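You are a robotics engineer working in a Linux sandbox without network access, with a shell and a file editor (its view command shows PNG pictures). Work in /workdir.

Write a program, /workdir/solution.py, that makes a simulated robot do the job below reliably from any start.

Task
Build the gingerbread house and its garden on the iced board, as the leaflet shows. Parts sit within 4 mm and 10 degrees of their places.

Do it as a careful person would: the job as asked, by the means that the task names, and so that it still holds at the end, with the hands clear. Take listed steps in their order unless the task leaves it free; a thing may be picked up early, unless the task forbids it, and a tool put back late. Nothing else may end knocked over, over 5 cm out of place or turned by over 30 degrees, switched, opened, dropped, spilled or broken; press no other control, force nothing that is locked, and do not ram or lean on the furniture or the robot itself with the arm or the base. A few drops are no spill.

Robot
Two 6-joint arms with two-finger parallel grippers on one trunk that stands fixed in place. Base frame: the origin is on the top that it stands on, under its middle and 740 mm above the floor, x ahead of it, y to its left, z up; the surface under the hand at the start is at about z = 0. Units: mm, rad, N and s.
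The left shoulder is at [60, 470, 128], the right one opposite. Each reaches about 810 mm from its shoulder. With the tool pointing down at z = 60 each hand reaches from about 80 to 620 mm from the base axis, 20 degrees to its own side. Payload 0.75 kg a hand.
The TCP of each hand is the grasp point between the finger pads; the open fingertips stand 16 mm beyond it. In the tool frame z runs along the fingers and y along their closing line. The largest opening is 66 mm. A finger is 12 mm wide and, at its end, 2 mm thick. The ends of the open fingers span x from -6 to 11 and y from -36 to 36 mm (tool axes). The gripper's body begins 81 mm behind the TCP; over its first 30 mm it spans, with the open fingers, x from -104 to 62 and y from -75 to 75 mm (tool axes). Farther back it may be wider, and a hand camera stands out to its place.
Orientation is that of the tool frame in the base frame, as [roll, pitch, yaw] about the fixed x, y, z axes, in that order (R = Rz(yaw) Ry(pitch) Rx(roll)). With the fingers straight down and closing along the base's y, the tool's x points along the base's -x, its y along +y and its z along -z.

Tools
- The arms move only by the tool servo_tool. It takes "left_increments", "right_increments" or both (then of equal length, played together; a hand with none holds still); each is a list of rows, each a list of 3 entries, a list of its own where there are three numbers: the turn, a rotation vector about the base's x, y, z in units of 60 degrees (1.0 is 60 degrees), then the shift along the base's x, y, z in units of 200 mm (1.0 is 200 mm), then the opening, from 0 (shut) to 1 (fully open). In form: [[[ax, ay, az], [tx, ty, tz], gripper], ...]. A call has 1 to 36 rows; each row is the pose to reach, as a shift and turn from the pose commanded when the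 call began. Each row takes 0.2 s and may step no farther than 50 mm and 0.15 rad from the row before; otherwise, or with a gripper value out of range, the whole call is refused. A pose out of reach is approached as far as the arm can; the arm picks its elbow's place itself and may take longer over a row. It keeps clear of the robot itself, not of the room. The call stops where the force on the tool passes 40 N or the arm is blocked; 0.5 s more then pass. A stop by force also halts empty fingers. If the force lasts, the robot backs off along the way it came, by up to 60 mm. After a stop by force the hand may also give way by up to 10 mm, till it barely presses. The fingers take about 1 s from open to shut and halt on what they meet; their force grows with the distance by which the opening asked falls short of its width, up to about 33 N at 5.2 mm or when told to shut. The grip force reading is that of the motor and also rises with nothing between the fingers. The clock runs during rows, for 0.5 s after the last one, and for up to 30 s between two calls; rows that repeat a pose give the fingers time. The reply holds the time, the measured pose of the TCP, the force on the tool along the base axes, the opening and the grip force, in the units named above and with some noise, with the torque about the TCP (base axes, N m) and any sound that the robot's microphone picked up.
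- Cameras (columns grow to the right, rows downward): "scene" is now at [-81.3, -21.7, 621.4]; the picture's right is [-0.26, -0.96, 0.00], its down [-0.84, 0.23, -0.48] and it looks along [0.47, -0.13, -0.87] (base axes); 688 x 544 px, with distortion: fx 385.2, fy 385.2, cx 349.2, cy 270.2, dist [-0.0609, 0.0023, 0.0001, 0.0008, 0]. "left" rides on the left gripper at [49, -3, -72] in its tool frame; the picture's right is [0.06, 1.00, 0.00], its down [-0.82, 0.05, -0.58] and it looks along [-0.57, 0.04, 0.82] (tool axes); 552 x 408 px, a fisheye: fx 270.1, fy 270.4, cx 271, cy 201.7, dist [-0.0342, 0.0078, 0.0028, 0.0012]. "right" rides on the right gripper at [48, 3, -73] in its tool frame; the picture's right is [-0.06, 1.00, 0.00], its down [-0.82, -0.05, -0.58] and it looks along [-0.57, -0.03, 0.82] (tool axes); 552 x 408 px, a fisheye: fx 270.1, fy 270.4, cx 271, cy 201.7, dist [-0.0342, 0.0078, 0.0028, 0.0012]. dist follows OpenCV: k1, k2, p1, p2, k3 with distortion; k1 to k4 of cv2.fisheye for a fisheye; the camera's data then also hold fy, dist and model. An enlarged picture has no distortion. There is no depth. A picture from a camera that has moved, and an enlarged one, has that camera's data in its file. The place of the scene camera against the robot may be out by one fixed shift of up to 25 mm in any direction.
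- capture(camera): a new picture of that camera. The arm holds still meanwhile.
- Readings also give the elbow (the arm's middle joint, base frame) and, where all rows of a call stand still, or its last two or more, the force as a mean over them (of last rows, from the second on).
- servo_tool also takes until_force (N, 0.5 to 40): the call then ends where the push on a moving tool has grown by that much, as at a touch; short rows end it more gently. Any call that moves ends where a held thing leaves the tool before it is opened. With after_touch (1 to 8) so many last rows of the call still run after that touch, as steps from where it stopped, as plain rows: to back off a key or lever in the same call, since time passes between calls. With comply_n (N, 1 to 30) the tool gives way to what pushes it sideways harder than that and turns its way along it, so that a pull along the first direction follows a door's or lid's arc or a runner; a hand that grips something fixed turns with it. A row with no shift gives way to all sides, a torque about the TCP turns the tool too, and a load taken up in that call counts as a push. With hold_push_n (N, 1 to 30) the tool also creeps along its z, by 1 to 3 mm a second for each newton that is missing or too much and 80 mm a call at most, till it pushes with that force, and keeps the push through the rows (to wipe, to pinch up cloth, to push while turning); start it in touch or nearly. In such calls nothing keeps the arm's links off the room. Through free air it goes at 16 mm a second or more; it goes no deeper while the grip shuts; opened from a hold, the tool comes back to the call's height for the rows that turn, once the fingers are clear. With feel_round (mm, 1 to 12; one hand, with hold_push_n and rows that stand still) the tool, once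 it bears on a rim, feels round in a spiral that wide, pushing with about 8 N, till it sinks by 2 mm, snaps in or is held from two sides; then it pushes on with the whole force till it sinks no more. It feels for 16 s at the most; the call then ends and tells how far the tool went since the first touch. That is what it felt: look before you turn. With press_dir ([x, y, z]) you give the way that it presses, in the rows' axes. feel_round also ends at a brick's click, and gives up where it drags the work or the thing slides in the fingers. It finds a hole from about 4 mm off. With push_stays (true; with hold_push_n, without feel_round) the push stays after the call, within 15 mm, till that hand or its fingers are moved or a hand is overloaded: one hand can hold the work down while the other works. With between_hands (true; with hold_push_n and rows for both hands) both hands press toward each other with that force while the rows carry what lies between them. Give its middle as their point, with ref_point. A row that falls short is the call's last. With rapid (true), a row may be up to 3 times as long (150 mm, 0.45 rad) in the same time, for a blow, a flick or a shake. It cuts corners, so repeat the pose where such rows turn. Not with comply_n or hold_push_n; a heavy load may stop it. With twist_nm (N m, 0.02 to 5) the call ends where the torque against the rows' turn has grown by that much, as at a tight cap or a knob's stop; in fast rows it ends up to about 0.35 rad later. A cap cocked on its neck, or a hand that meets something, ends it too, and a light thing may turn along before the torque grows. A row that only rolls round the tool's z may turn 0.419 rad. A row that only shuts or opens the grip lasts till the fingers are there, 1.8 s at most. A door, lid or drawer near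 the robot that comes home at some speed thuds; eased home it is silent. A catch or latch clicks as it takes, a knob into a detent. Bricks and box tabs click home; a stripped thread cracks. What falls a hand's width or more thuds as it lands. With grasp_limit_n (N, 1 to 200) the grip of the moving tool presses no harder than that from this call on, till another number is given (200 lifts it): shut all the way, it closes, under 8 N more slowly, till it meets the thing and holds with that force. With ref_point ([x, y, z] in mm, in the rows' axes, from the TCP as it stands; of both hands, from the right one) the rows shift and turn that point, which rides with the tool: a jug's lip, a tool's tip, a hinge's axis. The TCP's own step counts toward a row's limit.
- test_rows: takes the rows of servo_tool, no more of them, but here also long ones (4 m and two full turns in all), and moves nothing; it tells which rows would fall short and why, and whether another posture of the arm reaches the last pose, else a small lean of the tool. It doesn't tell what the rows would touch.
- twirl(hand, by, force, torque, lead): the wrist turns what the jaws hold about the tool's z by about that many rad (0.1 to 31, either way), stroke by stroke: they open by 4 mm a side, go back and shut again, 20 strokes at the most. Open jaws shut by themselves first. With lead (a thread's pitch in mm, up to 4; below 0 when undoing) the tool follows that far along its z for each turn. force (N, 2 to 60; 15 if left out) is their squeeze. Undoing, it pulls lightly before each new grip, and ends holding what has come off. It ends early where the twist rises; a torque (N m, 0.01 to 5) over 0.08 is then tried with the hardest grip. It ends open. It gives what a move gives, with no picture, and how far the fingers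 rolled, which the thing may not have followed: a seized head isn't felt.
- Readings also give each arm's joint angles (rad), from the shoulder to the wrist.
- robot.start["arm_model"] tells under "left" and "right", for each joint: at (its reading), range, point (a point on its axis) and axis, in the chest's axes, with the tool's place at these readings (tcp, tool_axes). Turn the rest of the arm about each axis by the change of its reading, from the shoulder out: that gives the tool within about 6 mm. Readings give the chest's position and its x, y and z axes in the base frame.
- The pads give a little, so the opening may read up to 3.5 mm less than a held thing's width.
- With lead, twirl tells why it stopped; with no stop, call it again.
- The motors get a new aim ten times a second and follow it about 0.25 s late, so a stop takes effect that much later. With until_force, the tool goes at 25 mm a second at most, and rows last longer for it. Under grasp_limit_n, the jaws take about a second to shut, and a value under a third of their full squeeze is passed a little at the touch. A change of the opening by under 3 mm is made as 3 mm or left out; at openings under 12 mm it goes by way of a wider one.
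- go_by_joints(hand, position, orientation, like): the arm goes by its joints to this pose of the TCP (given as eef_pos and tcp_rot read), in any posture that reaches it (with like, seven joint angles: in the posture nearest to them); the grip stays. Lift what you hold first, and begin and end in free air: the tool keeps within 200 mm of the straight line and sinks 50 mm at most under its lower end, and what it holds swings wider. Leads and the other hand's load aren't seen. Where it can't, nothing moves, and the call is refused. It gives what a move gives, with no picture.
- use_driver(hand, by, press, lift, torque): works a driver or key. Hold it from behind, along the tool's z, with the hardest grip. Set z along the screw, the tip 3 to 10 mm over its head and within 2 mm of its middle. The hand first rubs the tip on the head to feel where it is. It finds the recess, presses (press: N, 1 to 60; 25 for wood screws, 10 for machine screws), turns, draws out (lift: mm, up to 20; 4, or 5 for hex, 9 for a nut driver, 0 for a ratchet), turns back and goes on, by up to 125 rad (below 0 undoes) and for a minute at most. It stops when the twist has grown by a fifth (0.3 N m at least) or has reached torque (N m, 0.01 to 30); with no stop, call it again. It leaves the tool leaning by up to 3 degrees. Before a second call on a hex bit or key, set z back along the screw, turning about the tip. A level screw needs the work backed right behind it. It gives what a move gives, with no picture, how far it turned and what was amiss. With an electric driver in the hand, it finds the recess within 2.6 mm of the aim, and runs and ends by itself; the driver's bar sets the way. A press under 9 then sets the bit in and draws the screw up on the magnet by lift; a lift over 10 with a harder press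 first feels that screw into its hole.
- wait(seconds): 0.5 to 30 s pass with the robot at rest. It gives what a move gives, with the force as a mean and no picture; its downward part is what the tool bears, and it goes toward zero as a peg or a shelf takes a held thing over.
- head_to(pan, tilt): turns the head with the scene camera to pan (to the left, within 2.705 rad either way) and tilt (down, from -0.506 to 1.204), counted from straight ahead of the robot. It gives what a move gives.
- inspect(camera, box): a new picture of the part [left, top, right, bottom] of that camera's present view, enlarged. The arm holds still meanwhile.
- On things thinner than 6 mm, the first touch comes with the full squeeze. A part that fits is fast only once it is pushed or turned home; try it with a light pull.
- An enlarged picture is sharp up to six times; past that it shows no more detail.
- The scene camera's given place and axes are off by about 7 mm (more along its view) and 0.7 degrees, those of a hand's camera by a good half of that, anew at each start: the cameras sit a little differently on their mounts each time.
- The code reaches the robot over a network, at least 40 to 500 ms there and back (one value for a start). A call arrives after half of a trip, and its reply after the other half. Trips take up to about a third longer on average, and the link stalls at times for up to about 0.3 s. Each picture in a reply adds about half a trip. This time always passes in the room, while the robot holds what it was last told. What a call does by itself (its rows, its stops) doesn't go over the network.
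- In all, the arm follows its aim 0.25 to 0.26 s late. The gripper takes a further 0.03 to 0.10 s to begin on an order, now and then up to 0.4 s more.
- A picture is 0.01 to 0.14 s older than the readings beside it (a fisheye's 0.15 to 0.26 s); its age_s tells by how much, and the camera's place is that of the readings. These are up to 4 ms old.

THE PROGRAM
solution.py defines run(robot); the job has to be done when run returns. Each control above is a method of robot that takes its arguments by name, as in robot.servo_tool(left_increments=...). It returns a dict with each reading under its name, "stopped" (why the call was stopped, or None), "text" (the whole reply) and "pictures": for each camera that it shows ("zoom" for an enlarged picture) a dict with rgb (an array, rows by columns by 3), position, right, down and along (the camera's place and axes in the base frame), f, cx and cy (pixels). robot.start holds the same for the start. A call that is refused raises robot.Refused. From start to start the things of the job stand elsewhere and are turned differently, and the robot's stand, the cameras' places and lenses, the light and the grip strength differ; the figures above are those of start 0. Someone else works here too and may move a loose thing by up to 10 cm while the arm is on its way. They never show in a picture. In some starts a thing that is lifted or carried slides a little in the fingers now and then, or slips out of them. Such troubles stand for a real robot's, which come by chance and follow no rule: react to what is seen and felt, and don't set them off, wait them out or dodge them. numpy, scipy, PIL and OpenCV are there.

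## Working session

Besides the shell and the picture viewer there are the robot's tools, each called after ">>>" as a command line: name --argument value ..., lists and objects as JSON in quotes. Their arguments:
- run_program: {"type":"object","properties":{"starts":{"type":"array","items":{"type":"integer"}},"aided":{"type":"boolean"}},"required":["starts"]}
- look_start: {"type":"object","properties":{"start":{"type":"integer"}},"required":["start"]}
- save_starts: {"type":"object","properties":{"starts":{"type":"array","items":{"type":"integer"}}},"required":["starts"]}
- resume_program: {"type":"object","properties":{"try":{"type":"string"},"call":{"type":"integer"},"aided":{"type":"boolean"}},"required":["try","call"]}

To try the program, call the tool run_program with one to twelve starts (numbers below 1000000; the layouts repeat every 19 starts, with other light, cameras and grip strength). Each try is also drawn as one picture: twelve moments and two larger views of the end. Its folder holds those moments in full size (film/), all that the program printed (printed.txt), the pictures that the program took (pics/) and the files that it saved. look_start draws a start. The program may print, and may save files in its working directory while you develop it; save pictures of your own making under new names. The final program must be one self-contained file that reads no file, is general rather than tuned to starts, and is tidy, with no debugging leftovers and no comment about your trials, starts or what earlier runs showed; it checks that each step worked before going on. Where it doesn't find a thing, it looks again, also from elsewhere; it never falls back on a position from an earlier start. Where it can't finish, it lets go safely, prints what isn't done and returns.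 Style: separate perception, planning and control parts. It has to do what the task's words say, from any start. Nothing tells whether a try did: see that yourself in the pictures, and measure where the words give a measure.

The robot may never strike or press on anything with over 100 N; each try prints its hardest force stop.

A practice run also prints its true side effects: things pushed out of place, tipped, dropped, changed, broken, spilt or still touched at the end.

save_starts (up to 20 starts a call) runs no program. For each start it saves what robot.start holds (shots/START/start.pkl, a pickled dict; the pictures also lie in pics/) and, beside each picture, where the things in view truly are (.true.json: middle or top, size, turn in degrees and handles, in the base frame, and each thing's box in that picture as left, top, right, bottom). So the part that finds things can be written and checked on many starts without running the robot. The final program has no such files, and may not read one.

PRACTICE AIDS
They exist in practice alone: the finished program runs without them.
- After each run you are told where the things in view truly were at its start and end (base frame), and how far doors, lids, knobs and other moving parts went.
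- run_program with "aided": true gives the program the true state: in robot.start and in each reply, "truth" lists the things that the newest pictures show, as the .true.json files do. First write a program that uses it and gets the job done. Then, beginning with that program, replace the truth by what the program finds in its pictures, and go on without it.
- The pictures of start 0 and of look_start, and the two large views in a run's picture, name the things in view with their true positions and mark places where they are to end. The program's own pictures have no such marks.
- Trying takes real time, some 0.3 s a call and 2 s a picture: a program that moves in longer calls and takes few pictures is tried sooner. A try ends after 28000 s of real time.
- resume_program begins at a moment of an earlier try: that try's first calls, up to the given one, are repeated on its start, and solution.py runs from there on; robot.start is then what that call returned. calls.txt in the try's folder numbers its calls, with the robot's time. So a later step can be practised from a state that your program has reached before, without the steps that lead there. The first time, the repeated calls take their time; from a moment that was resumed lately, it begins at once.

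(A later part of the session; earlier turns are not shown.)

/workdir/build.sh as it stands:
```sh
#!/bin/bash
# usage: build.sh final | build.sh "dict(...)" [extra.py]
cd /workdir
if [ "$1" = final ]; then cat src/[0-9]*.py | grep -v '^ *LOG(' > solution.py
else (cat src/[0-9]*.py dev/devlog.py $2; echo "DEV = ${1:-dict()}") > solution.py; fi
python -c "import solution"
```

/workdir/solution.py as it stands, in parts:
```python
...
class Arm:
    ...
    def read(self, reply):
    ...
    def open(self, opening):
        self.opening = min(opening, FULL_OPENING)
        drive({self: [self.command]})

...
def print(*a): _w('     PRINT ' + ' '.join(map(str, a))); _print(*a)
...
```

```bash
cd /workdir; ./build.sh final; wc -l solution.py; awk 'length>120' solution.py | wc -l; grep -n "LOG\|DEV\|truth\|open(" solution.py | grep -v "arm.open\|def open"; python -m pyflakes solution.py 2>&1 | head; python - <<'EOF'
import ast,re,collections
src=open('/workdir/solution.py').read(); t=ast.parse(src)
words=collections.Counter(re.findall(r'[A-Za-z_]\w*',src))
for n in ast.walk(t):
    if isinstance(n,(ast.FunctionDef,ast.ClassDef)) and words[n.name]<2: print('unused',n.name)
    if isinstance(n,ast.FunctionDef):
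        seg=ast.get_source_segment(src,n); w=collections.Counter(re.findall(r'[A-Za-z_]\w*',seg))
        for m in ast.walk(n):
            if isinstance(m,ast.Name) and isinstance(m.ctx,ast.Store) and w[m.id]<2 and m.id!='_': print('unused local',n.name,m.id)
        for a in n.args.args:
            if w[a.arg]<2 and a.arg not in('self','cls'): print('unused arg',n.name,a.arg)
for n in t.body:
    if isinstance(n,ast.Assign):
        for m in ast.walk(n):
            if isinstance(m,ast.Name) and isinstance(m.ctx,ast.Store) and words[m.id]<2: print('unused const',m.id)
EOF
```

```text
2367 solution.py
0
python3.13: No module named pyflakes
unused run
```

>>> run_program --starts '[148,149,150,151,152,153,154,155,156,157,158,161]'

```text
start 148: the program ran to its end; ended at 1464 s after 694 calls; force stops 0; side effects: none; picture: runs/040_start148/film.png
truly, at the start (base frame, mm): iced cake board middle [387.0, -86.0, 11.0], turned -84.0 degrees; window gable middle [443.0, 169.0, 62.0], turned -86.0 degrees; door gable middle [401.0, 166.0, 62.0], turned -86.0 degrees; gingerbread wall middle [317.0, 160.0, 40.0], turned -86.0 degrees; gingerbread wall middle [359.0, 163.0, 40.0], turned -86.0 degrees; gingerbread roof middle [128.0, 25.0, 10.0], turned -168.0 degrees; gingerbread roof middle [140.0, 261.0, 10.0], turned 81.0 degrees; gingerbread chimney middle [351.0, 296.0, 20.0], turned -77.0 degrees; gingerbread tree middle [445.0, -323.0, 50.0], turned -90.0 degrees; gingerbread tree middle [487.0, -323.0, 50.0], turned -90.0 degrees; gingerbread man middle [403.0, -323.0, 44.0], turned -90.0 degrees; sugar snowman middle [548.0, -361.0, 24.0], turned 43.0 degrees; gingerbread fence middle [319.0, -323.0, 29.0], turned -90.0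 degrees; gingerbread fence middle [361.0, -323.0, 29.0], turned -90.0 degrees; red gumdrop middle [166.0, -160.0, 9.0], turned 41.0 degrees; red gumdrop middle [475.0, -450.0, 9.0], turned 59.0 degrees
truly, at the end (base frame, mm): iced cake board middle [387.0, -86.0, 11.0], turned -84.0 degrees; window gable middle [480.0, -78.0, 66.0], turned -84.0 degrees; door gable middle [393.0, -86.0, 66.0], turned -84.0 degrees; gingerbread wall middle [433.0, -39.0, 44.0], turned 6.0 degrees; gingerbread wall middle [441.0, -125.0, 44.0], turned -174.0 degrees; gingerbread roof middle [439.0, -121.0, 98.0], turned -85.0 degrees; gingerbread roof middle [433.0, -42.0, 98.0], turned -85.0 degrees; gingerbread chimney middle [437.0, -82.0, 135.0], turned 95.0 degrees; gingerbread tree middle [426.0, 19.0, 54.0], turned 96.0 degrees; gingerbread tree middle [447.0, -183.0, 54.0], turned -85.0 degrees; gingerbread man middle [337.0, -3.0, 48.0], turned -84.0 degrees; sugar snowman middle [355.0, -178.0, 38.0], turned -31.0 degrees; gingerbread fence middle [286.0, -9.0, 33.0], turned -84.0 degrees; gingerbread fence middle [302.0, -183.0, 33.0], turned -84.0 degrees; red gumdrop middle [359.0, -63.0, 23.0], turned -121.0 degrees; red gumdrop middle [364.0, -114.0, 23.0], turned -152.0 degrees
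right wall: the wall has slid in the fingers
The house and its garden are built.

start 149: the program ran to its end; ended at 1257 s after 693 calls; force stops 0; side effects: none; picture: runs/040_start149/film.png
truly, at the start (base frame, mm): iced cake board middle [370.0, -85.0, 11.0], turned -90.0 degrees; window gable middle [502.0, 161.0, 62.0], turned -94.0 degrees; door gable middle [460.0, 164.0, 62.0], turned -94.0 degrees; gingerbread wall middle [376.0, 169.0, 40.0], turned -94.0 degrees; gingerbread wall middle [418.0, 166.0, 40.0], turned -94.0 degrees; gingerbread roof middle [172.0, 34.0, 10.0], turned 157.0 degrees; gingerbread roof middle [239.0, 291.0, 10.0], turned -140.0 degrees; gingerbread chimney middle [643.0, 181.0, 20.0], turned -176.0 degrees; gingerbread tree middle [444.0, -302.0, 50.0], turned -92.0 degrees; gingerbread tree middle [486.0, -303.0, 50.0], turned -92.0 degrees; gingerbread man middle [402.0, -300.0, 44.0], turned -92.0 degrees; sugar snowman middle [185.0, -184.0, 24.0], turned 1.0 degrees; gingerbread fence middle [318.0, -297.0, 29.0], turned -92.0 degrees; gingerbread fence middle [360.0, -298.0, 29.0], turned -92.0 degrees; red gumdrop middle [278.0, -332.0, 9.0], turned -92.0 degrees; red gumdrop middle [189.0, -75.0, 9.0], turned -2.0 degrees
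truly, at the end (base frame, mm): iced cake board middle [370.0, -85.0, 11.0], turned -90.0 degrees; window gable middle [463.0, -85.0, 66.0], turned -90.0 degrees; door gable middle [376.0, -85.0, 66.0], turned -90.0 degrees; gingerbread wall middle [419.0, -41.0, 44.0], turned 0.0 degrees; gingerbread wall middle [419.0, -129.0, 44.0], turned -180.0 degrees; gingerbread roof middle [420.0, -125.0, 98.0], turned -90.0 degrees; gingerbread roof middle [420.0, -45.0, 98.0], turned -90.0 degrees; gingerbread chimney middle [420.0, -85.0, 135.0], turned 90.0 degrees; gingerbread tree middle [421.0, 16.0, 54.0], turned 91.0 degrees; gingerbread tree middle [420.0, -186.0, 54.0], turned -90.0 degrees; gingerbread man middle [327.0, 3.0, 48.0], turned -90.0 degrees; sugar snowman middle [328.0, -171.0, 38.0], turned -76.0 degrees; gingerbread fence middle [276.0, 2.0, 33.0], turned 90.0 degrees; gingerbread fence middle [276.0, -172.0, 33.0], turned -90.0 degrees; red gumdrop middle [344.0, -111.0, 23.0], turned 179.0 degrees; red gumdrop middle [343.0, -58.0, 23.0], turned -84.0 degrees
chimney: the chimney has slid in the fingers
The house and its garden are built.

start 150: the program ran to its end; ended at 1136 s after 667 calls; force stops 0; side effects: none; picture: runs/040_start150/film.png
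truly, at the start (base frame, mm): iced cake board middle [366.0, -23.0, 11.0], turned -90.0 degrees; window gable middle [504.0, 224.0, 62.0], turned -92.0 degrees; door gable middle [462.0, 225.0, 62.0], turned -92.0 degrees; gingerbread wall middle [378.0, 228.0, 40.0], turned -92.0 degrees; gingerbread wall middle [420.0, 227.0, 40.0], turned -92.0 degrees; gingerbread roof middle [167.0, 203.0, 10.0], turned 119.0 degrees; gingerbread roof middle [213.0, 350.0, 10.0], turned 63.0 degrees; gingerbread chimney middle [412.0, 393.0, 20.0], turned -94.0 degrees; gingerbread tree middle [458.0, -249.0, 50.0], turned -83.0 degrees; gingerbread tree middle [499.0, -244.0, 50.0], turned -83.0 degrees; gingerbread man middle [416.0, -255.0, 44.0], turned -83.0 degrees; sugar snowman middle [201.0, -114.0, 24.0], turned 30.0 degrees; gingerbread fence middle [333.0, -266.0, 29.0], turned -83.0 degrees; gingerbread fence middle [374.0, -260.0, 29.0], turned -83.0 degrees; red gumdrop middle [59.0, -214.0, 9.0], turned 25.0 degrees; red gumdrop middle [358.0, -341.0, 9.0], turned 4.0 degrees
truly, at the end (base frame, mm): iced cake board middle [366.0, -23.0, 11.0], turned -90.0 degrees; window gable middle [459.0, -23.0, 66.0], turned -91.0 degrees; door gable middle [372.0, -23.0, 66.0], turned -90.0 degrees; gingerbread wall middle [415.0, 20.0, 44.0], turned 179.0 degrees; gingerbread wall middle [415.0, -67.0, 44.0], turned 0.0 degrees; gingerbread roof middle [416.0, 17.0, 98.0], turned 90.0 degrees; gingerbread roof middle [416.0, -63.0, 98.0], turned -90.0 degrees; gingerbread chimney middle [416.0, -23.0, 135.0], turned 90.0 degrees; gingerbread tree middle [416.0, 77.0, 54.0], turned -90.0 degrees; gingerbread tree middle [415.0, -124.0, 54.0], turned -91.0 degrees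; gingerbread man middle [324.0, 66.0, 48.0], turned 90.0 degrees; sugar snowman middle [323.0, -110.0, 38.0], turned -144.0 degrees; gingerbread fence middle [271.0, -110.0, 33.0], turned -90.0 degrees; gingerbread fence middle [272.0, 66.0, 33.0], turned -90.0 degrees; red gumdrop middle [340.0, 3.0, 23.0], turned -146.0 degrees; red gumdrop middle [340.0, -49.0, 23.0], turned 180.0 degrees
The house and its garden are built.

start 151: the program ran to its end; ended at 1102 s after 683 calls; force stops 0; side effects: none; picture: runs/040_start151/film.png
truly, at the start (base frame, mm): iced cake board middle [364.0, -38.0, 11.0], turned -90.0 degrees; window gable middle [468.0, 225.0, 62.0], turned -87.0 degrees; door gable middle [426.0, 223.0, 62.0], turned -87.0 degrees; gingerbread wall middle [342.0, 219.0, 40.0], turned -87.0 degrees; gingerbread wall middle [384.0, 221.0, 40.0], turned -87.0 degrees; gingerbread roof middle [94.0, 118.0, 10.0], turned 172.0 degrees; gingerbread roof middle [262.0, 359.0, 10.0], turned -116.0 degrees; gingerbread chimney middle [556.0, 262.0, 20.0], turned -13.0 degrees; gingerbread tree middle [439.0, -243.0, 50.0], turned -91.0 degrees; gingerbread tree middle [481.0, -243.0, 50.0], turned -91.0 degrees; gingerbread man middle [397.0, -242.0, 44.0], turned -91.0 degrees; sugar snowman middle [129.0, -270.0, 24.0], turned 116.0 degrees; gingerbread fence middle [313.0, -240.0, 29.0], turned -91.0 degrees; gingerbread fence middle [355.0, -241.0, 29.0], turned -91.0 degrees; red gumdrop middle [200.0, -42.0, 9.0], turned 23.0 degrees; red gumdrop middle [208.0, -181.0, 9.0], turned -113.0 degrees
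truly, at the end (base frame, mm): iced cake board middle [364.0, -38.0, 11.0], turned -90.0 degrees; window gable middle [457.0, -38.0, 66.0], turned -90.0 degrees; door gable middle [370.0, -38.0, 66.0], turned -90.0 degrees; gingerbread wall middle [413.0, 4.0, 44.0], turned 0.0 degrees; gingerbread wall middle [412.0, -82.0, 44.0], turned 0.0 degrees; gingerbread roof middle [414.0, -78.0, 98.0], turned -90.0 degrees; gingerbread roof middle [415.0, 2.0, 98.0], turned -90.0 degrees; gingerbread chimney middle [414.0, -38.0, 135.0], turned -90.0 degrees; gingerbread tree middle [414.0, -139.0, 54.0], turned -90.0 degrees; gingerbread tree middle [414.0, 63.0, 54.0], turned -90.0 degrees; gingerbread man middle [323.0, 50.0, 48.0], turned 90.0 degrees; sugar snowman middle [323.0, -127.0, 38.0], turned -116.0 degrees; gingerbread fence middle [270.0, -126.0, 33.0], turned -90.0 degrees; gingerbread fence middle [270.0, 51.0, 33.0], turned -90.0 degrees; red gumdrop middle [337.0, -64.0, 23.0], turned -114.0 degrees; red gumdrop middle [338.0, -12.0, 23.0], turned 131.0 degrees
left fence: the fence has slid in the fingers
The house and its garden are built.

start 152: the program ran to its end; ended at 1193 s after 655 calls; force stops 0; side effects: none; picture: runs/040_start152/film.png
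truly, at the start (base frame, mm): iced cake board middle [342.0, -131.0, 11.0], turned 87.0 degrees; window gable middle [492.0, 106.0, 62.0], turned -94.0 degrees; door gable middle [450.0, 109.0, 62.0], turned -94.0 degrees; gingerbread wall middle [366.0, 115.0, 40.0], turned -94.0 degrees; gingerbread wall middle [408.0, 112.0, 40.0], turned -94.0 degrees; gingerbread roof middle [263.0, 96.0, 10.0], turned -104.0 degrees; gingerbread roof middle [193.0, 260.0, 10.0], turned -89.0 degrees; gingerbread chimney middle [97.0, 31.0, 20.0], turned 159.0 degrees; gingerbread tree middle [432.0, -332.0, 50.0], turned -95.0 degrees; gingerbread tree middle [474.0, -335.0, 50.0], turned -95.0 degrees; gingerbread man middle [390.0, -328.0, 44.0], turned -95.0 degrees; sugar snowman middle [138.0, -251.0, 24.0], turned -139.0 degrees; gingerbread fence middle [307.0, -321.0, 29.0], turned -95.0 degrees; gingerbread fence middle [349.0, -325.0, 29.0], turned -95.0 degrees; red gumdrop middle [212.0, -531.0, 9.0], turned -11.0 degrees; red gumdrop middle [179.0, -83.0, 9.0], turned -99.0 degrees
truly, at the end (base frame, mm): iced cake board middle [342.0, -131.0, 11.0], turned 87.0 degrees; window gable middle [248.0, -128.0, 66.0], turned -93.0 degrees; door gable middle [335.0, -131.0, 66.0], turned -92.0 degrees; gingerbread wall middle [291.0, -172.0, 44.0], turned -3.0 degrees; gingerbread wall middle [295.0, -85.0, 44.0], turned -3.0 degrees; gingerbread roof middle [290.0, -169.0, 98.0], turned 88.0 degrees; gingerbread roof middle [292.0, -90.0, 98.0], turned -92.0 degrees; gingerbread chimney middle [294.0, -129.0, 135.0], turned 88.0 degrees; gingerbread tree middle [287.0, -229.0, 54.0], turned -93.0 degrees; gingerbread tree middle [296.0, -28.0, 54.0], turned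 88.0 degrees; gingerbread man middle [380.0, -221.0, 48.0], turned 87.0 degrees; sugar snowman middle [387.0, -45.0, 38.0], turned -70.0 degrees; gingerbread fence middle [439.0, -47.0, 33.0], turned 87.0 degrees; gingerbread fence middle [432.0, -224.0, 33.0], turned -92.0 degrees; red gumdrop middle [367.0, -157.0, 23.0], turned -51.0 degrees; yellow gumdrop middle [402.0, -107.0, 23.0], turned -89.0 degrees
right roof: the roof isn't where it was
The house and its garden are built.

start 153: the program ran to its end; ended at 1259 s after 681 calls; force stops 0; side effects: none; picture: runs/040_start153/film.png
truly, at the start (base frame, mm): iced cake board middle [398.0, -47.0, 11.0], turned -90.0 degrees; window gable middle [483.0, 204.0, 62.0], turned -78.0 degrees; door gable middle [442.0, 195.0, 62.0], turned -78.0 degrees; gingerbread wall middle [360.0, 177.0, 40.0], turned -78.0 degrees; gingerbread wall middle [401.0, 186.0, 40.0], turned -78.0 degrees; gingerbread roof middle [191.0, -132.0, 10.0], turned 154.0 degrees; gingerbread roof middle [181.0, 314.0, 10.0], turned -61.0 degrees; gingerbread chimney middle [121.0, 200.0, 20.0], turned -14.0 degrees; gingerbread tree middle [433.0, -241.0, 50.0], turned -88.0 degrees; gingerbread tree middle [475.0, -240.0, 50.0], turned -88.0 degrees; gingerbread man middle [391.0, -242.0, 44.0], turned -88.0 degrees; sugar snowman middle [266.0, -324.0, 24.0], turned -36.0 degrees; gingerbread fence middle [307.0, -245.0, 29.0], turned -88.0 degrees; gingerbread fence middle [349.0, -244.0, 29.0], turned -88.0 degrees; red gumdrop middle [138.0, -349.0, 9.0], turned -56.0 degrees; red gumdrop middle [214.0, 50.0, 9.0], turned 180.0 degrees
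truly, at the end (base frame, mm): iced cake board middle [399.0, -47.0, 11.0], turned -90.0 degrees; window gable middle [492.0, -47.0, 66.0], turned -90.0 degrees; door gable middle [406.0, -47.0, 66.0], turned -90.0 degrees; gingerbread wall middle [448.0, -4.0, 44.0], turned -180.0 degrees; gingerbread wall middle [448.0, -91.0, 44.0], turned 0.0 degrees; gingerbread roof middle [450.0, -87.0, 98.0], turned -90.0 degrees; gingerbread roof middle [449.0, -8.0, 98.0], turned -90.0 degrees; gingerbread chimney middle [448.0, -47.0, 135.0], turned 90.0 degrees; gingerbread tree middle [449.0, -149.0, 54.0], turned -90.0 degrees; gingerbread tree middle [449.0, 53.0, 54.0], turned -90.0 degrees; gingerbread man middle [357.0, 41.0, 48.0], turned 90.0 degrees; sugar snowman middle [357.0, -135.0, 38.0], turned -127.0 degrees; gingerbread fence middle [305.0, 41.0, 33.0], turned 90.0 degrees; gingerbread fence middle [304.0, -136.0, 33.0], turned -90.0 degrees; red gumdrop middle [373.0, -73.0, 23.0], turned 96.0 degrees; red gumdrop middle [373.0, -21.0, 23.0], turned 30.0 degrees
The house and its garden are built.

start 154: the program ran to its end; ended at 1358 s after 786 calls; force stops 0; side effects: none; picture: runs/040_start154/film.png
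truly, at the start (base frame, mm): iced cake board middle [194.0, -145.0, 11.0], turned -93.0 degrees; window gable middle [463.0, 83.0, 62.0], turned -84.0 degrees; door gable middle [422.0, 79.0, 62.0], turned -84.0 degrees; gingerbread wall middle [338.0, 70.0, 40.0], turned -84.0 degrees; gingerbread wall middle [380.0, 75.0, 40.0], turned -84.0 degrees; gingerbread roof middle [413.0, 237.0, 10.0], turned -5.0 degrees; gingerbread roof middle [78.0, 129.0, 10.0], turned -86.0 degrees; gingerbread chimney middle [293.0, 258.0, 20.0], turned -70.0 degrees; gingerbread tree middle [459.0, -352.0, 50.0], turned -96.0 degrees; gingerbread tree middle [501.0, -356.0, 50.0], turned -96.0 degrees; gingerbread man middle [418.0, -347.0, 44.0], turned -96.0 degrees; sugar snowman middle [436.0, -206.0, 24.0], turned 97.0 degrees; gingerbread fence middle [334.0, -338.0, 29.0], turned -96.0 degrees; gingerbread fence middle [376.0, -343.0, 29.0], turned -96.0 degrees; red gumdrop middle [181.0, -319.0, 9.0], turned -10.0 degrees; red gumdrop middle [422.0, -58.0, 9.0], turned -92.0 degrees
truly, at the end (base frame, mm): iced cake board middle [218.0, -146.0, 11.0], turned -93.0 degrees; window gable middle [311.0, -149.0, 66.0], turned -93.0 degrees; door gable middle [225.0, -145.0, 66.0], turned -93.0 degrees; gingerbread wall middle [270.0, -105.0, 44.0], turned 177.0 degrees; gingerbread wall middle [266.0, -191.0, 44.0], turned 177.0 degrees; gingerbread roof middle [271.0, -108.0, 98.0], turned -93.0 degrees; gingerbread roof middle [267.0, -187.0, 98.0], turned 87.0 degrees; gingerbread chimney middle [268.0, -147.0, 135.0], turned 87.0 degrees; gingerbread tree middle [274.0, -48.0, 54.0], turned 87.0 degrees; gingerbread tree middle [263.0, -248.0, 54.0], turned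 -93.0 degrees; gingerbread man middle [181.0, -56.0, 48.0], turned -93.0 degrees; sugar snowman middle [173.0, -231.0, 38.0], turned -2.0 degrees; gingerbread fence middle [120.0, -229.0, 33.0], turned -93.0 degrees; gingerbread fence middle [129.0, -54.0, 33.0], turned 87.0 degrees; red gumdrop middle [193.0, -119.0, 23.0], turned -158.0 degrees; red gumdrop middle [192.0, -170.0, 23.0], turned 87.0 degrees
window gable: the window gable has slid in the fingers
The house and its garden are built.

start 155: the program ran to its end; ended at 1239 s after 691 calls; force stops 0; side effects: none; picture: runs/040_start155/film.png
truly, at the start (base frame, mm): iced cake board middle [391.0, -45.0, 11.0], turned -89.0 degrees; window gable middle [491.0, 224.0, 62.0], turned -97.0 degrees; door gable middle [449.0, 230.0, 62.0], turned -97.0 degrees; gingerbread wall middle [366.0, 240.0, 40.0], turned -97.0 degrees; gingerbread wall middle [407.0, 235.0, 40.0], turned -97.0 degrees; gingerbread roof middle [376.0, 380.0, 10.0], turned 107.0 degrees; gingerbread roof middle [199.0, 347.0, 10.0], turned 160.0 degrees; gingerbread chimney middle [591.0, 287.0, 20.0], turned -115.0 degrees; gingerbread tree middle [462.0, -269.0, 50.0], turned -89.0 degrees; gingerbread tree middle [504.0, -268.0, 50.0], turned -89.0 degrees; gingerbread man middle [420.0, -270.0, 44.0], turned -89.0 degrees; sugar snowman middle [219.0, -222.0, 24.0], turned -90.0 degrees; gingerbread fence middle [336.0, -271.0, 29.0], turned -89.0 degrees; gingerbread fence middle [378.0, -271.0, 29.0], turned -89.0 degrees; red gumdrop middle [153.0, -86.0, 9.0], turned 67.0 degrees; red gumdrop middle [200.0, -392.0, 9.0], turned 78.0 degrees
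truly, at the end (base frame, mm): iced cake board middle [391.0, -44.0, 11.0], turned -89.0 degrees; window gable middle [484.0, -45.0, 66.0], turned -90.0 degrees; door gable middle [397.0, -45.0, 66.0], turned 90.0 degrees; gingerbread wall middle [440.0, -1.0, 44.0], turned -179.0 degrees; gingerbread wall middle [441.0, -88.0, 44.0], turned 1.0 degrees; gingerbread roof middle [441.0, -5.0, 98.0], turned 91.0 degrees; gingerbread roof middle [442.0, -85.0, 98.0], turned 91.0 degrees; gingerbread chimney middle [441.0, -45.0, 135.0], turned 91.0 degrees; gingerbread tree middle [442.0, -144.0, 54.0], turned -90.0 degrees; gingerbread tree middle [440.0, 57.0, 54.0], turned -89.0 degrees; gingerbread man middle [349.0, 44.0, 48.0], turned 91.0 degrees; sugar snowman middle [350.0, -134.0, 38.0], turned -179.0 degrees; gingerbread fence middle [297.0, 44.0, 33.0], turned 91.0 degrees; gingerbread fence middle [297.0, -134.0, 33.0], turned -89.0 degrees; red gumdrop middle [364.0, -19.0, 23.0], turned -93.0 degrees; red gumdrop middle [365.0, -71.0, 23.0], turned -153.0 degrees
The house and its garden are built.

start 156: the program ran to its end; ended at 1076 s after 656 calls; force stops 0; side effects: none; picture: runs/040_start156/film.png
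truly, at the start (base frame, mm): iced cake board middle [358.0, -37.0, 11.0], turned -89.0 degrees; window gable middle [490.0, 249.0, 62.0], turned -76.0 degrees; door gable middle [449.0, 239.0, 62.0], turned -76.0 degrees; gingerbread wall middle [367.0, 219.0, 40.0], turned -76.0 degrees; gingerbread wall middle [408.0, 229.0, 40.0], turned -76.0 degrees; gingerbread roof middle [128.0, 112.0, 10.0], turned -178.0 degrees; gingerbread roof middle [136.0, 300.0, 10.0], turned 150.0 degrees; gingerbread chimney middle [295.0, 199.0, 20.0], turned 0.0 degrees; gingerbread tree middle [460.0, -235.0, 50.0], turned -90.0 degrees; gingerbread tree middle [502.0, -235.0, 50.0], turned -90.0 degrees; gingerbread man middle [418.0, -235.0, 44.0], turned -90.0 degrees; sugar snowman middle [152.0, -325.0, 24.0], turned 146.0 degrees; gingerbread fence middle [334.0, -235.0, 29.0], turned -90.0 degrees; gingerbread fence middle [376.0, -235.0, 29.0], turned -90.0 degrees; red gumdrop middle [389.0, -391.0, 9.0], turned -17.0 degrees; red gumdrop middle [426.0, -330.0, 9.0], turned 17.0 degrees
truly, at the end (base frame, mm): iced cake board middle [357.0, -36.0, 11.0], turned -90.0 degrees; window gable middle [449.0, -35.0, 66.0], turned -90.0 degrees; door gable middle [363.0, -36.0, 66.0], turned 90.0 degrees; gingerbread wall middle [406.0, 7.0, 44.0], turned -180.0 degrees; gingerbread wall middle [406.0, -80.0, 44.0], turned 0.0 degrees; gingerbread roof middle [408.0, -75.0, 98.0], turned -89.0 degrees; gingerbread roof middle [408.0, 4.0, 98.0], turned 91.0 degrees; gingerbread chimney middle [407.0, -36.0, 135.0], turned 91.0 degrees; gingerbread tree middle [406.0, 65.0, 54.0], turned -90.0 degrees; gingerbread tree middle [407.0, -136.0, 54.0], turned -90.0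 degrees; gingerbread man middle [313.0, 52.0, 48.0], turned 90.0 degrees; sugar snowman middle [315.0, -123.0, 38.0], turned -95.0 degrees; gingerbread fence middle [263.0, -124.0, 33.0], turned -90.0 degrees; gingerbread fence middle [263.0, 53.0, 33.0], turned 90.0 degrees; red gumdrop middle [332.0, -61.0, 23.0], turned 125.0 degrees; red gumdrop middle [331.0, -11.0, 23.0], turned -126.0 degrees
The house and its garden are built.

start 157: the program ran to its end; ended at 1287 s after 715 calls; force stops 0; side effects: none; picture: runs/040_start157/film.png
truly, at the start (base frame, mm): iced cake board middle [391.0, -83.0, 11.0], turned -87.0 degrees; window gable middle [488.0, 159.0, 62.0], turned -82.0 degrees; door gable middle [446.0, 153.0, 62.0], turned -82.0 degrees; gingerbread wall middle [363.0, 141.0, 40.0], turned -82.0 degrees; gingerbread wall middle [404.0, 147.0, 40.0], turned -82.0 degrees; gingerbread roof middle [150.0, 84.0, 10.0], turned -174.0 degrees; gingerbread roof middle [381.0, 317.0, 10.0], turned 14.0 degrees; gingerbread chimney middle [275.0, 141.0, 20.0], turned 140.0 degrees; gingerbread tree middle [431.0, -287.0, 50.0], turned -92.0 degrees; gingerbread tree middle [473.0, -289.0, 50.0], turned -92.0 degrees; gingerbread man middle [390.0, -285.0, 44.0], turned -92.0 degrees; sugar snowman middle [308.0, -381.0, 24.0], turned -6.0 degrees; gingerbread fence middle [306.0, -282.0, 29.0], turned -92.0 degrees; gingerbread fence middle [348.0, -283.0, 29.0], turned -92.0 degrees; red gumdrop middle [199.0, -24.0, 9.0], turned 21.0 degrees; red gumdrop middle [226.0, -74.0, 9.0], turned -62.0 degrees
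truly, at the end (base frame, mm): iced cake board middle [391.0, -83.0, 11.0], turned -87.0 degrees; window gable middle [485.0, -79.0, 66.0], turned -87.0 degrees; door gable middle [398.0, -83.0, 66.0], turned -87.0 degrees; gingerbread wall middle [438.0, -38.0, 44.0], turned 3.0 degrees; gingerbread wall middle [443.0, -125.0, 44.0], turned -177.0 degrees; gingerbread roof middle [443.0, -121.0, 98.0], turned -88.0 degrees; gingerbread roof middle [440.0, -42.0, 98.0], turned 92.0 degrees; gingerbread chimney middle [442.0, -81.0, 135.0], turned -88.0 degrees; gingerbread tree middle [446.0, -181.0, 54.0], turned -87.0 degrees; gingerbread tree middle [435.0, 20.0, 54.0], turned -87.0 degrees; gingerbread man middle [345.0, 1.0, 48.0], turned -87.0 degrees; sugar snowman middle [352.0, -172.0, 38.0], turned -99.0 degrees; gingerbread fence middle [301.0, -176.0, 33.0], turned -87.0 degrees; gingerbread fence middle [292.0, 0.0, 33.0], turned -87.0 degrees; red gumdrop middle [363.0, -59.0, 23.0], turned -100.0 degrees; red gumdrop middle [366.0, -112.0, 23.0], turned 144.0 degrees
left red gumdrop: the red gumdrop isn't where it was
The house and its garden are built.

start 158: the program ran to its end; ended at 1227 s after 657 calls; force stops 0; side effects: none; picture: runs/040_start158/film.png
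truly, at the start (base frame, mm): iced cake board middle [376.0, -37.0, 11.0], turned -86.0 degrees; window gable middle [452.0, 223.0, 62.0], turned -101.0 degrees; door gable middle [411.0, 231.0, 62.0], turned -101.0 degrees; gingerbread wall middle [329.0, 246.0, 40.0], turned -101.0 degrees; gingerbread wall middle [370.0, 238.0, 40.0], turned -101.0 degrees; gingerbread roof middle [125.0, 68.0, 10.0], turned 96.0 degrees; gingerbread roof middle [222.0, 318.0, 10.0], turned -15.0 degrees; gingerbread chimney middle [478.0, 357.0, 20.0], turned 60.0 degrees; gingerbread tree middle [460.0, -235.0, 50.0], turned -90.0 degrees; gingerbread tree middle [502.0, -235.0, 50.0], turned -90.0 degrees; gingerbread man middle [418.0, -235.0, 44.0], turned -90.0 degrees; sugar snowman middle [154.0, -144.0, 24.0], turned -167.0 degrees; gingerbread fence middle [334.0, -235.0, 29.0], turned -90.0 degrees; gingerbread fence middle [376.0, -235.0, 29.0], turned -90.0 degrees; red gumdrop middle [134.0, -317.0, 9.0], turned -133.0 degrees; red gumdrop middle [213.0, -107.0, 9.0], turned -100.0 degrees
truly, at the end (base frame, mm): iced cake board middle [376.0, -37.0, 11.0], turned -86.0 degrees; window gable middle [469.0, -32.0, 66.0], turned 94.0 degrees; door gable middle [383.0, -37.0, 66.0], turned 94.0 degrees; gingerbread wall middle [423.0, 9.0, 44.0], turned -176.0 degrees; gingerbread wall middle [429.0, -77.0, 44.0], turned -176.0 degrees; gingerbread roof middle [428.0, -74.0, 98.0], turned -86.0 degrees; gingerbread roof middle [424.0, 5.0, 98.0], turned -86.0 degrees; gingerbread chimney middle [428.0, -34.0, 135.0], turned -86.0 degrees; gingerbread tree middle [419.0, 67.0, 54.0], turned -86.0 degrees; gingerbread tree middle [433.0, -135.0, 54.0], turned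 -86.0 degrees; gingerbread man middle [328.0, 47.0, 48.0], turned 94.0 degrees; sugar snowman middle [342.0, -129.0, 38.0], turned 32.0 degrees; gingerbread fence middle [288.0, -131.0, 33.0], turned -86.0 degrees; gingerbread fence middle [277.0, 45.0, 33.0], turned 94.0 degrees; red gumdrop middle [353.0, -65.0, 23.0], turned 36.0 degrees; red gumdrop middle [348.0, -14.0, 23.0], turned 75.0 degrees
The house and its garden are built.

start 161: the program ran to its end; ended at 1288 s after 813 calls; force stops 0; side effects: none; picture: runs/040_start161/film.png
truly, at the start (base frame, mm): iced cake board middle [209.0, -47.0, 11.0], turned -91.0 degrees; window gable middle [493.0, 217.0, 62.0], turned -97.0 degrees; door gable middle [451.0, 222.0, 62.0], turned -97.0 degrees; gingerbread wall middle [368.0, 232.0, 40.0], turned -97.0 degrees; gingerbread wall middle [409.0, 227.0, 40.0], turned -97.0 degrees; gingerbread roof middle [240.0, 159.0, 10.0], turned -101.0 degrees; gingerbread roof middle [255.0, 323.0, 10.0], turned -114.0 degrees; gingerbread chimney middle [449.0, 370.0, 20.0], turned -7.0 degrees; gingerbread tree middle [460.0, -235.0, 50.0], turned -90.0 degrees; gingerbread tree middle [502.0, -235.0, 50.0], turned -90.0 degrees; gingerbread man middle [418.0, -235.0, 44.0], turned -90.0 degrees; sugar snowman middle [432.0, -24.0, 24.0], turned 88.0 degrees; gingerbread fence middle [334.0, -235.0, 29.0], turned -90.0 degrees; gingerbread fence middle [376.0, -235.0, 29.0], turned -90.0 degrees; red gumdrop middle [354.0, 26.0, 9.0], turned -7.0 degrees; red gumdrop middle [287.0, -302.0, 9.0], turned -14.0 degrees
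truly, at the end (base frame, mm): iced cake board middle [231.0, -46.0, 11.0], turned -91.0 degrees; window gable middle [324.0, -47.0, 66.0], turned 89.0 degrees; door gable middle [236.0, -47.0, 66.0], turned 89.0 degrees; gingerbread wall middle [280.0, -3.0, 44.0], turned -1.0 degrees; gingerbread wall middle [279.0, -89.0, 44.0], turned 179.0 degrees; gingerbread roof middle [280.0, -87.0, 98.0], turned 90.0 degrees; gingerbread roof middle [281.0, -7.0, 98.0], turned -90.0 degrees; gingerbread chimney middle [281.0, -47.0, 135.0], turned -90.0 degrees; gingerbread tree middle [282.0, 54.0, 54.0], turned -91.0 degrees; gingerbread tree middle [280.0, -147.0, 54.0], turned -91.0 degrees; gingerbread man middle [189.0, 42.0, 48.0], turned -91.0 degrees; sugar snowman middle [188.0, -134.0, 38.0], turned 0.0 degrees; gingerbread fence middle [138.0, 44.0, 33.0], turned 89.0 degrees; gingerbread fence middle [136.0, -134.0, 33.0], turned -90.0 degrees; red gumdrop middle [205.0, -71.0, 23.0], turned 44.0 degrees; red gumdrop middle [204.0, -20.0, 23.0], turned -162.0 degrees
The house and its garden are built.
```

```bash
cd /workdir; cp solution.py final_v1.py; ls runs/040_start148 runs/040_start148/film; grep -rl "at the end" runs/040_start148 --include=*.txt --include=*.json | head
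```

```text
runs/040_start148:
calls.txt
film
film.png
pics
printed.txt
solution.py

runs/040_start148/film:
00_0s.png
01_45s.png
02_87s.png
03_147s.png
04_208s.png
05_330s.png
06_481s.png
07_702s.png
08_830s.png
09_1034s.png
10_1208s.png
11_1464s.png
```

View /workdir/runs/040_start152/film.png

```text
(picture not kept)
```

```bash
cd /workdir; cat > dev/ends.py <<'EOF'
# ends.py file : lines "start: B x y yaw; W x y z yaw; ..." against the true seats
import sys, numpy as np
S={'W':[(0,93.5,66,0)],'D':[(0,6.5,66,0)],'w':[(43.5,50,44,90),(-43.5,50,44,90)],'r':[(39.5,50,98,0),(-39.5,50,98,0)],'c':[(0,50,135,0)],
't':[(101,50,54,0),(-101,50,54,0)],'m':[(-88,-42,48,0)],'s':[(88,-42,38,None)],'f':[(88,-94,33,0),(-88,-94,33,0)],
'g':[(26,-26,23,None),(-26,-26,23,None)],'y':[(26,-59,23,None),(-26,-59,23,None)],'G':[(26,-92,23,None),(-26,-92,23,None)]}
for line in open(sys.argv[1]):
    if ':' not in line: continue
    n,rest=line.split(':'); items=[i.split() for i in rest.split(';')]
    bx,by,ba=map(float,items[0][1:]); a=np.radians(ba); R=np.array([[np.cos(a),np.sin(a)],[-np.sin(a),np.cos(a)]]); out=[]; used=set()
    for k,*v in items[1:]:
        x,y,z,yaw=map(float,v); p=np.r_[R@(x-bx,y-by),z]; s=min(S[k],key=lambda s:np.linalg.norm(p-s[:3])); used.add((k,s))
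        out.append((round(np.linalg.norm(p-s[:3]),1),k,0 if s[3] is None else abs((yaw-ba-s[3]+90)%180-90)))
    print(n,len(used),'worst',[(k,float(e)) for e,k,t in sorted(out)[::-1][:3]],'yaw',max(t for e,k,t in out))
EOF
cat > dev/e040.txt <<'EOF'
148: B 387 -86 -84; W 480 -78 66 -84; D 393 -86 66 -84; w 433 -39 44 6; w 441 -125 44 -174; r 439 -121 98 -85; r 433 -42 98 -85; c 437 -82 135 95; t 426 19 54 96; t 447 -183 54 -85; m 337 -3 48 -84; s 355 -178 38 0; f 286 -9 33 -84; f 302 -183 33 -84; g 359 -63 23 0; g 364 -114 23 0
149: B 370 -85 -90; W 463 -85 66 -90; D 376 -85 66 -90; w 419 -41 44 0; w 419 -129 44 -180; r 420 -125 98 -90; r 420 -45 98 -90; c 420 -85 135 90; t 421 16 54 91; t 420 -186 54 -90; m 327 3 48 -90; s 328 -171 38 0; f 276 2 33 90; f 276 -172 33 -90; g 344 -111 23 0; g 343 -58 23 0
150: B 366 -23 -90; W 459 -23 66 -91; D 372 -23 66 -90; w 415 20 44 179; w 415 -67 44 0; r 416 17 98 90; r 416 -63 98 -90; c 416 -23 135 90; t 416 77 54 -90; t 415 -124 54 -91; m 324 66 48 90; s 323 -110 38 0; f 271 -110 33 -90; f 272 66 33 -90; g 340 3 23 0; g 340 -49 23 0
151: B 364 -38 -90; W 457 -38 66 -90; D 370 -38 66 -90; w 413 4 44 0; w 412 -82 44 0; r 414 -78 98 -90; r 415 2 98 -90; c 414 -38 135 -90; t 414 -139 54 -90; t 414 63 54 -90; m 323 50 48 90; s 323 -127 38 0; f 270 -126 33 -90; f 270 51 33 -90; g 337 -64 23 0; g 338 -12 23 0
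152: B 342 -131 87; W 248 -128 66 -93; D 335 -131 66 -92; w 291 -172 44 -3; w 295 -85 44 -3; r 290 -169 98 88; r 292 -90 98 -92; c 294 -129 135 88; t 287 -229 54 -93; t 296 -28 54 88; m 380 -221 48 87; s 387 -45 38 0; f 439 -47 33 87; f 432 -224 33 -92; g 367 -157 23 0; y 402 -107 23 0
153: B 399 -47 -90; W 492 -47 66 -90; D 406 -47 66 -90; w 448 -4 44 -180; w 448 -91 44 0; r 450 -87 98 -90; r 449 -8 98 -90; c 448 -47 135 90; t 449 -149 54 -90; t 449 53 54 -90; m 357 41 48 90; s 357 -135 38 0; f 305 41 33 90; f 304 -136 33 -90; g 373 -73 23 0; g 373 -21 23 0
154: B 218 -146 -93; W 311 -149 66 -93; D 225 -145 66 -93; w 270 -105 44 177; w 266 -191 44 177; r 271 -108 98 -93; r 267 -187 98 87; c 268 -147 135 87; t 274 -48 54 87; t 263 -248 54 -93; m 181 -56 48 -93; s 173 -231 38 0; f 120 -229 33 -93; f 129 -54 33 87; g 193 -119 23 0; g 192 -170 23 0
155: B 391 -44 -89; W 484 -45 66 -90; D 397 -45 66 90; w 440 -1 44 -179; w 441 -88 44 1; r 441 -5 98 91; r 442 -85 98 91; c 441 -45 135 91; t 442 -144 54 -90; t 440 57 54 -89; m 349 44 48 91; s 350 -134 38 0; f 297 44 33 91; f 297 -134 33 -89; g 364 -19 23 0; g 365 -71 23 0
156: B 357 -36 -90; W 449 -35 66 -90; D 363 -36 66 90; w 406 7 44 -180; w 406 -80 44 0; r 408 -75 98 -89; r 408 4 98 91; c 407 -36 135 91; t 406 65 54 -90; t 407 -136 54 -90; m 313 52 48 90; s 315 -123 38 0; f 263 -124 33 -90; f 263 53 33 90; g 332 -61 23 0; g 331 -11 23 0
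157: B 391 -83 -87; W 485 -79 66 -87; D 398 -83 66 -87; w 438 -38 44 3; w 443 -125 44 -177; r 443 -121 98 -88; r 440 -42 98 92; c 442 -81 135 -88; t 446 -181 54 -87; t 435 20 54 -87; m 345 1 48 -87; s 352 -172 38 0; f 301 -176 33 -87; f 292 0 33 -87; g 363 -59 23 0; g 366 -112 23 0
158: B 376 -37 -86; W 469 -32 66 94; D 383 -37 66 94; w 423 9 44 -176; w 429 -77 44 -176; r 428 -74 98 -86; r 424 5 98 -86; c 428 -34 135 -86; t 419 67 54 -86; t 433 -135 54 -86; m 328 47 48 94; s 342 -129 38 0; f 288 -131 33 -86; f 277 45 33 94; g 353 -65 23 0; g 348 -14 23 0
161: B 231 -46 -91; W 324 -47 66 89; D 236 -47 66 89; w 280 -3 44 -1; w 279 -89 44 179; r 280 -87 98 90; r 281 -7 98 -90; c 281 -47 135 -90; t 282 54 54 -91; t 280 -147 54 -91; m 189 42 48 -91; s 188 -134 38 0; f 138 44 33 89; f 136 -134 33 -90; g 205 -71 23 0; g 204 -20 23 0
EOF
python dev/ends.py dev/e040.txt; python dev/chk.py '040_*'
```

```text
148 15 worst [('r', 2.1), ('t', 1.8), ('f', 1.8)] yaw 1.0
149 15 worst [('s', 2.0), ('g', 1.4), ('w', 1.1)] yaw 1.0
150 15 worst [('s', 1.4), ('f', 1.4), ('w', 1.1)] yaw 1.0
151 15 worst [('w', 2.1), ('w', 1.8), ('s', 1.4)] yaw 0.0
152 15 worst [('r', 2.4), ('c', 2.0), ('W', 2.0)] yaw 1.0
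153 15 worst [('f', 1.4), ('w', 1.1), ('w', 1.1)] yaw 0.0
154 15 worst [('W', 1.9), ('s', 1.7), ('r', 1.6)] yaw 0.0
155 15 worst [('W', 2.7), ('r', 2.4), ('f', 2.2)] yaw 1.0
156 15 worst [('m', 2.0), ('W', 1.8), ('g', 1.4)] yaw 1.0
157 15 worst [('s', 2.0), ('m', 1.8), ('g', 1.7)] yaw 1.0
158 15 worst [('s', 2.2), ('c', 2.2), ('W', 1.5)] yaw 0.0
161 15 worst [('w', 1.8), ('w', 1.8), ('m', 1.7)] yaw 1.0
```

View /workdir/v/a.png

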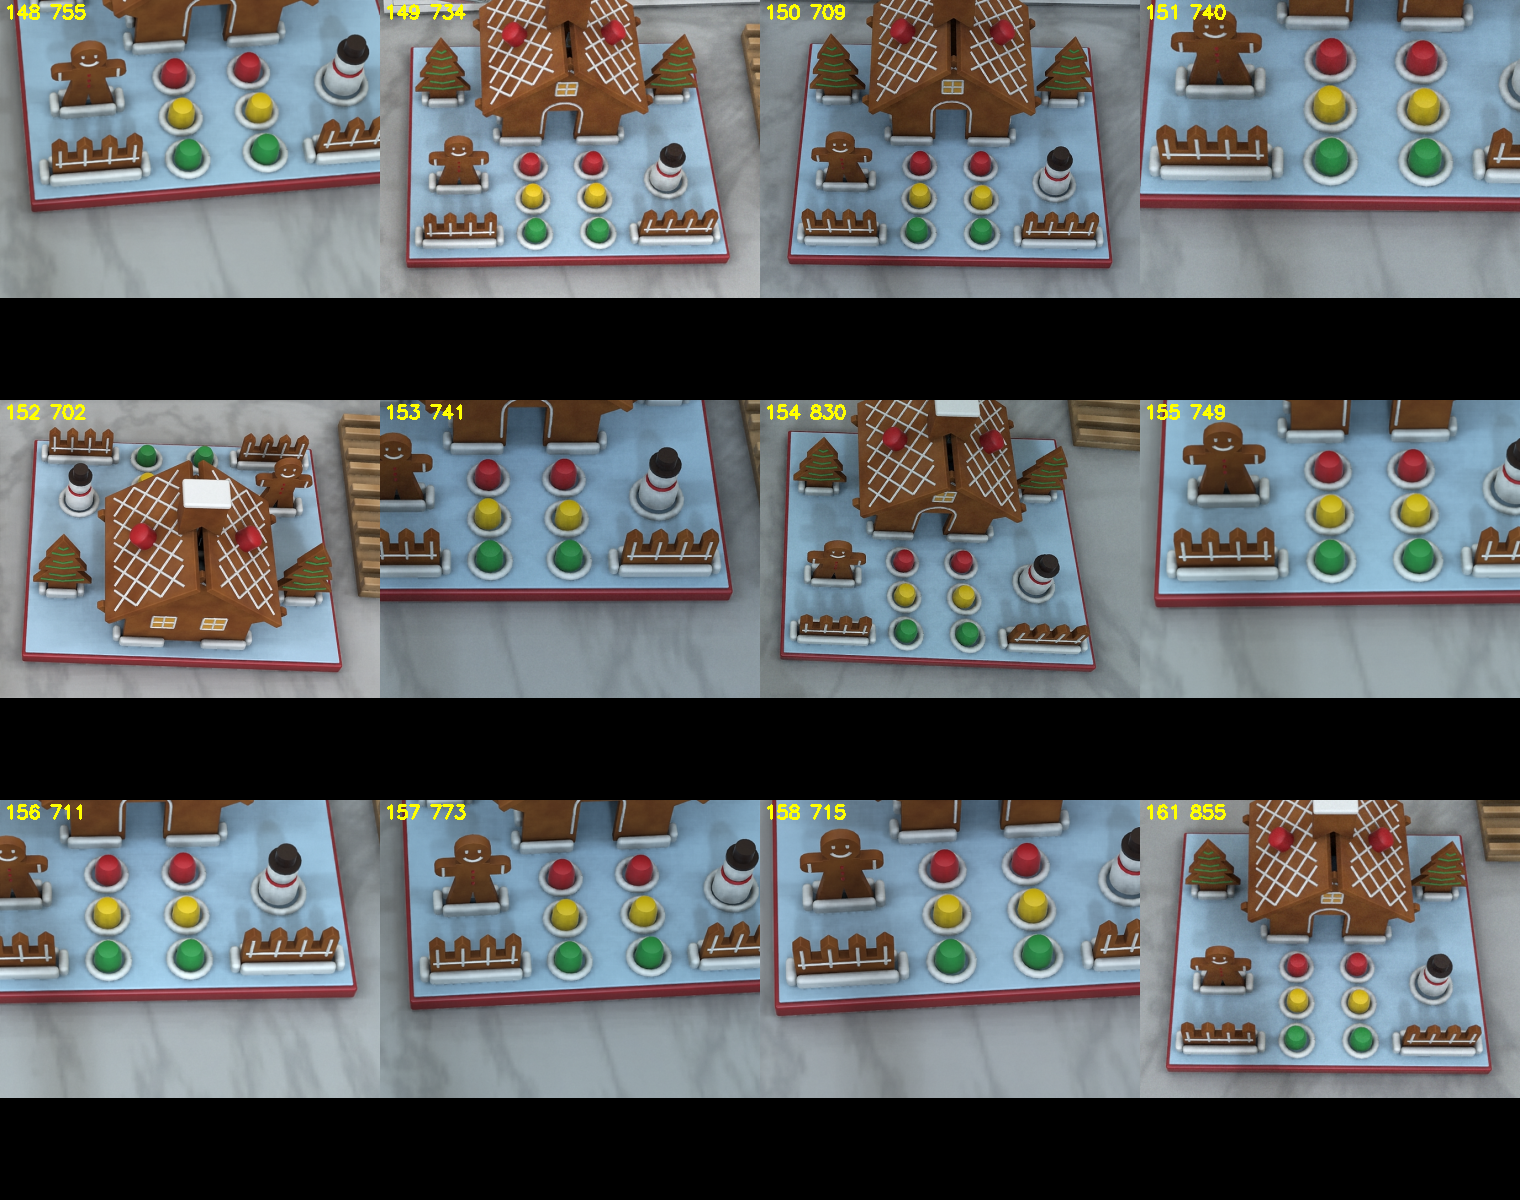

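```bash
cd /workdir; tail -75 runs/040_start152/calls.txt | cut -c1-110 | grep -n "inspect" | tail -40; ls runs/040_start152/pics | grep png | tail -60 | tr '\n' ' '
```

```text
3:583 1079.7 s inspect
4:584 1080.2 s inspect
6:586 1087.1 s inspect
7:587 1087.7 s inspect
8:588 1088.9 s inspect
11:591 1096.5 s inspect
17:597 1107.6 s inspect
18:598 1108.1 s inspect
21:601 1113.3 s inspect
22:602 1113.8 s inspect
28:608 1121.7 s inspect
29:609 1122.2 s inspect
31:611 1127.9 s inspect
32:612 1128.4 s inspect
33:613 1129.5 s inspect
34:614 1131.0 s inspect
37:617 1138.3 s inspect
44:624 1155.6 s inspect
45:625 1156.1 s inspect
48:628 1160.8 s inspect
49:629 1161.3 s inspect
57:637 1172.0 s inspect
58:638 1172.5 s inspect
60:640 1178.8 s inspect
61:641 1179.3 s inspect
62:642 1180.8 s inspect
63:643 1181.3 s inspect
64:644 1182.2 s inspect
65:645 1183.3 s inspect
66:646 1184.5 s inspect
67:647 1185.6 s inspect
68:648 1186.5 s inspect
69:649 1187.6 s inspect
70:650 1188.8 s inspect
71:651 1189.6 s inspect
72:652 1190.5 s inspect
73:653 1191.2 s inspect
74:654 1191.8 s inspect
75:655 1192.4 s inspect
580_zoom.png 581_zoom.png 587_zoom.png 588_zoom.png 590_zoom.png 591_zoom.png 595_zoom.png 601_zoom.png 602_zoom.png 605_zoom.png 606_zoom.png 612_zoom.png 613_zoom.png 615_zoom.png 616_zoom.png 617_zoom.png 621_zoom.png 628_zoom.png 629_zoom.png 632_zoom.png 633_zoom.png 640_zoom.png 641_zoom.png 643_zoom.png 644_zoom.png 645_zoom.png 648_zoom.png 654_zoom.png 655_zoom.png 659_zoom.png 660_zoom.png 666_zoom.png 667_zoom.png 669_zoom.png 670_zoom.png 671_zoom.png 672_zoom.png 675_zoom.png 682_zoom.png 683_zoom.png 686_zoom.png 687_zoom.png 696_zoom.png 697_zoom.png 699_zoom.png 700_zoom.png 701_zoom.png 702_zoom.png 703_zoom.png 704_zoom.png 705_zoom.png 706_zoom.png 707_zoom.png 708_zoom.png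 709_zoom.png 710_zoom.png 711_zoom.png 712_zoom.png 713_zoom.png 714_zoom.png 
```

```bash
cd /workdir; python - <<'EOF'
import cv2,numpy as np
ims=[]
for n in (587,590,632,643,654,669,682,686,699):
    im=cv2.imread(f'runs/040_start152/pics/{n}_zoom.png'); s=min(480/im.shape[1],360/im.shape[0]); im=cv2.resize(im,None,fx=s,fy=s,interpolation=cv2.INTER_AREA)
    t=np.zeros((360,480,3),np.uint8); t[:im.shape[0],:im.shape[1]]=im; cv2.putText(t,str(n),(4,18),0,.6,(0,255,255),2); ims.append(t)
cv2.imwrite('v/a.png',np.vstack([np.hstack(ims[i:i+3]) for i in (0,3,6)]))
EOF
```

```text
(no output)
```

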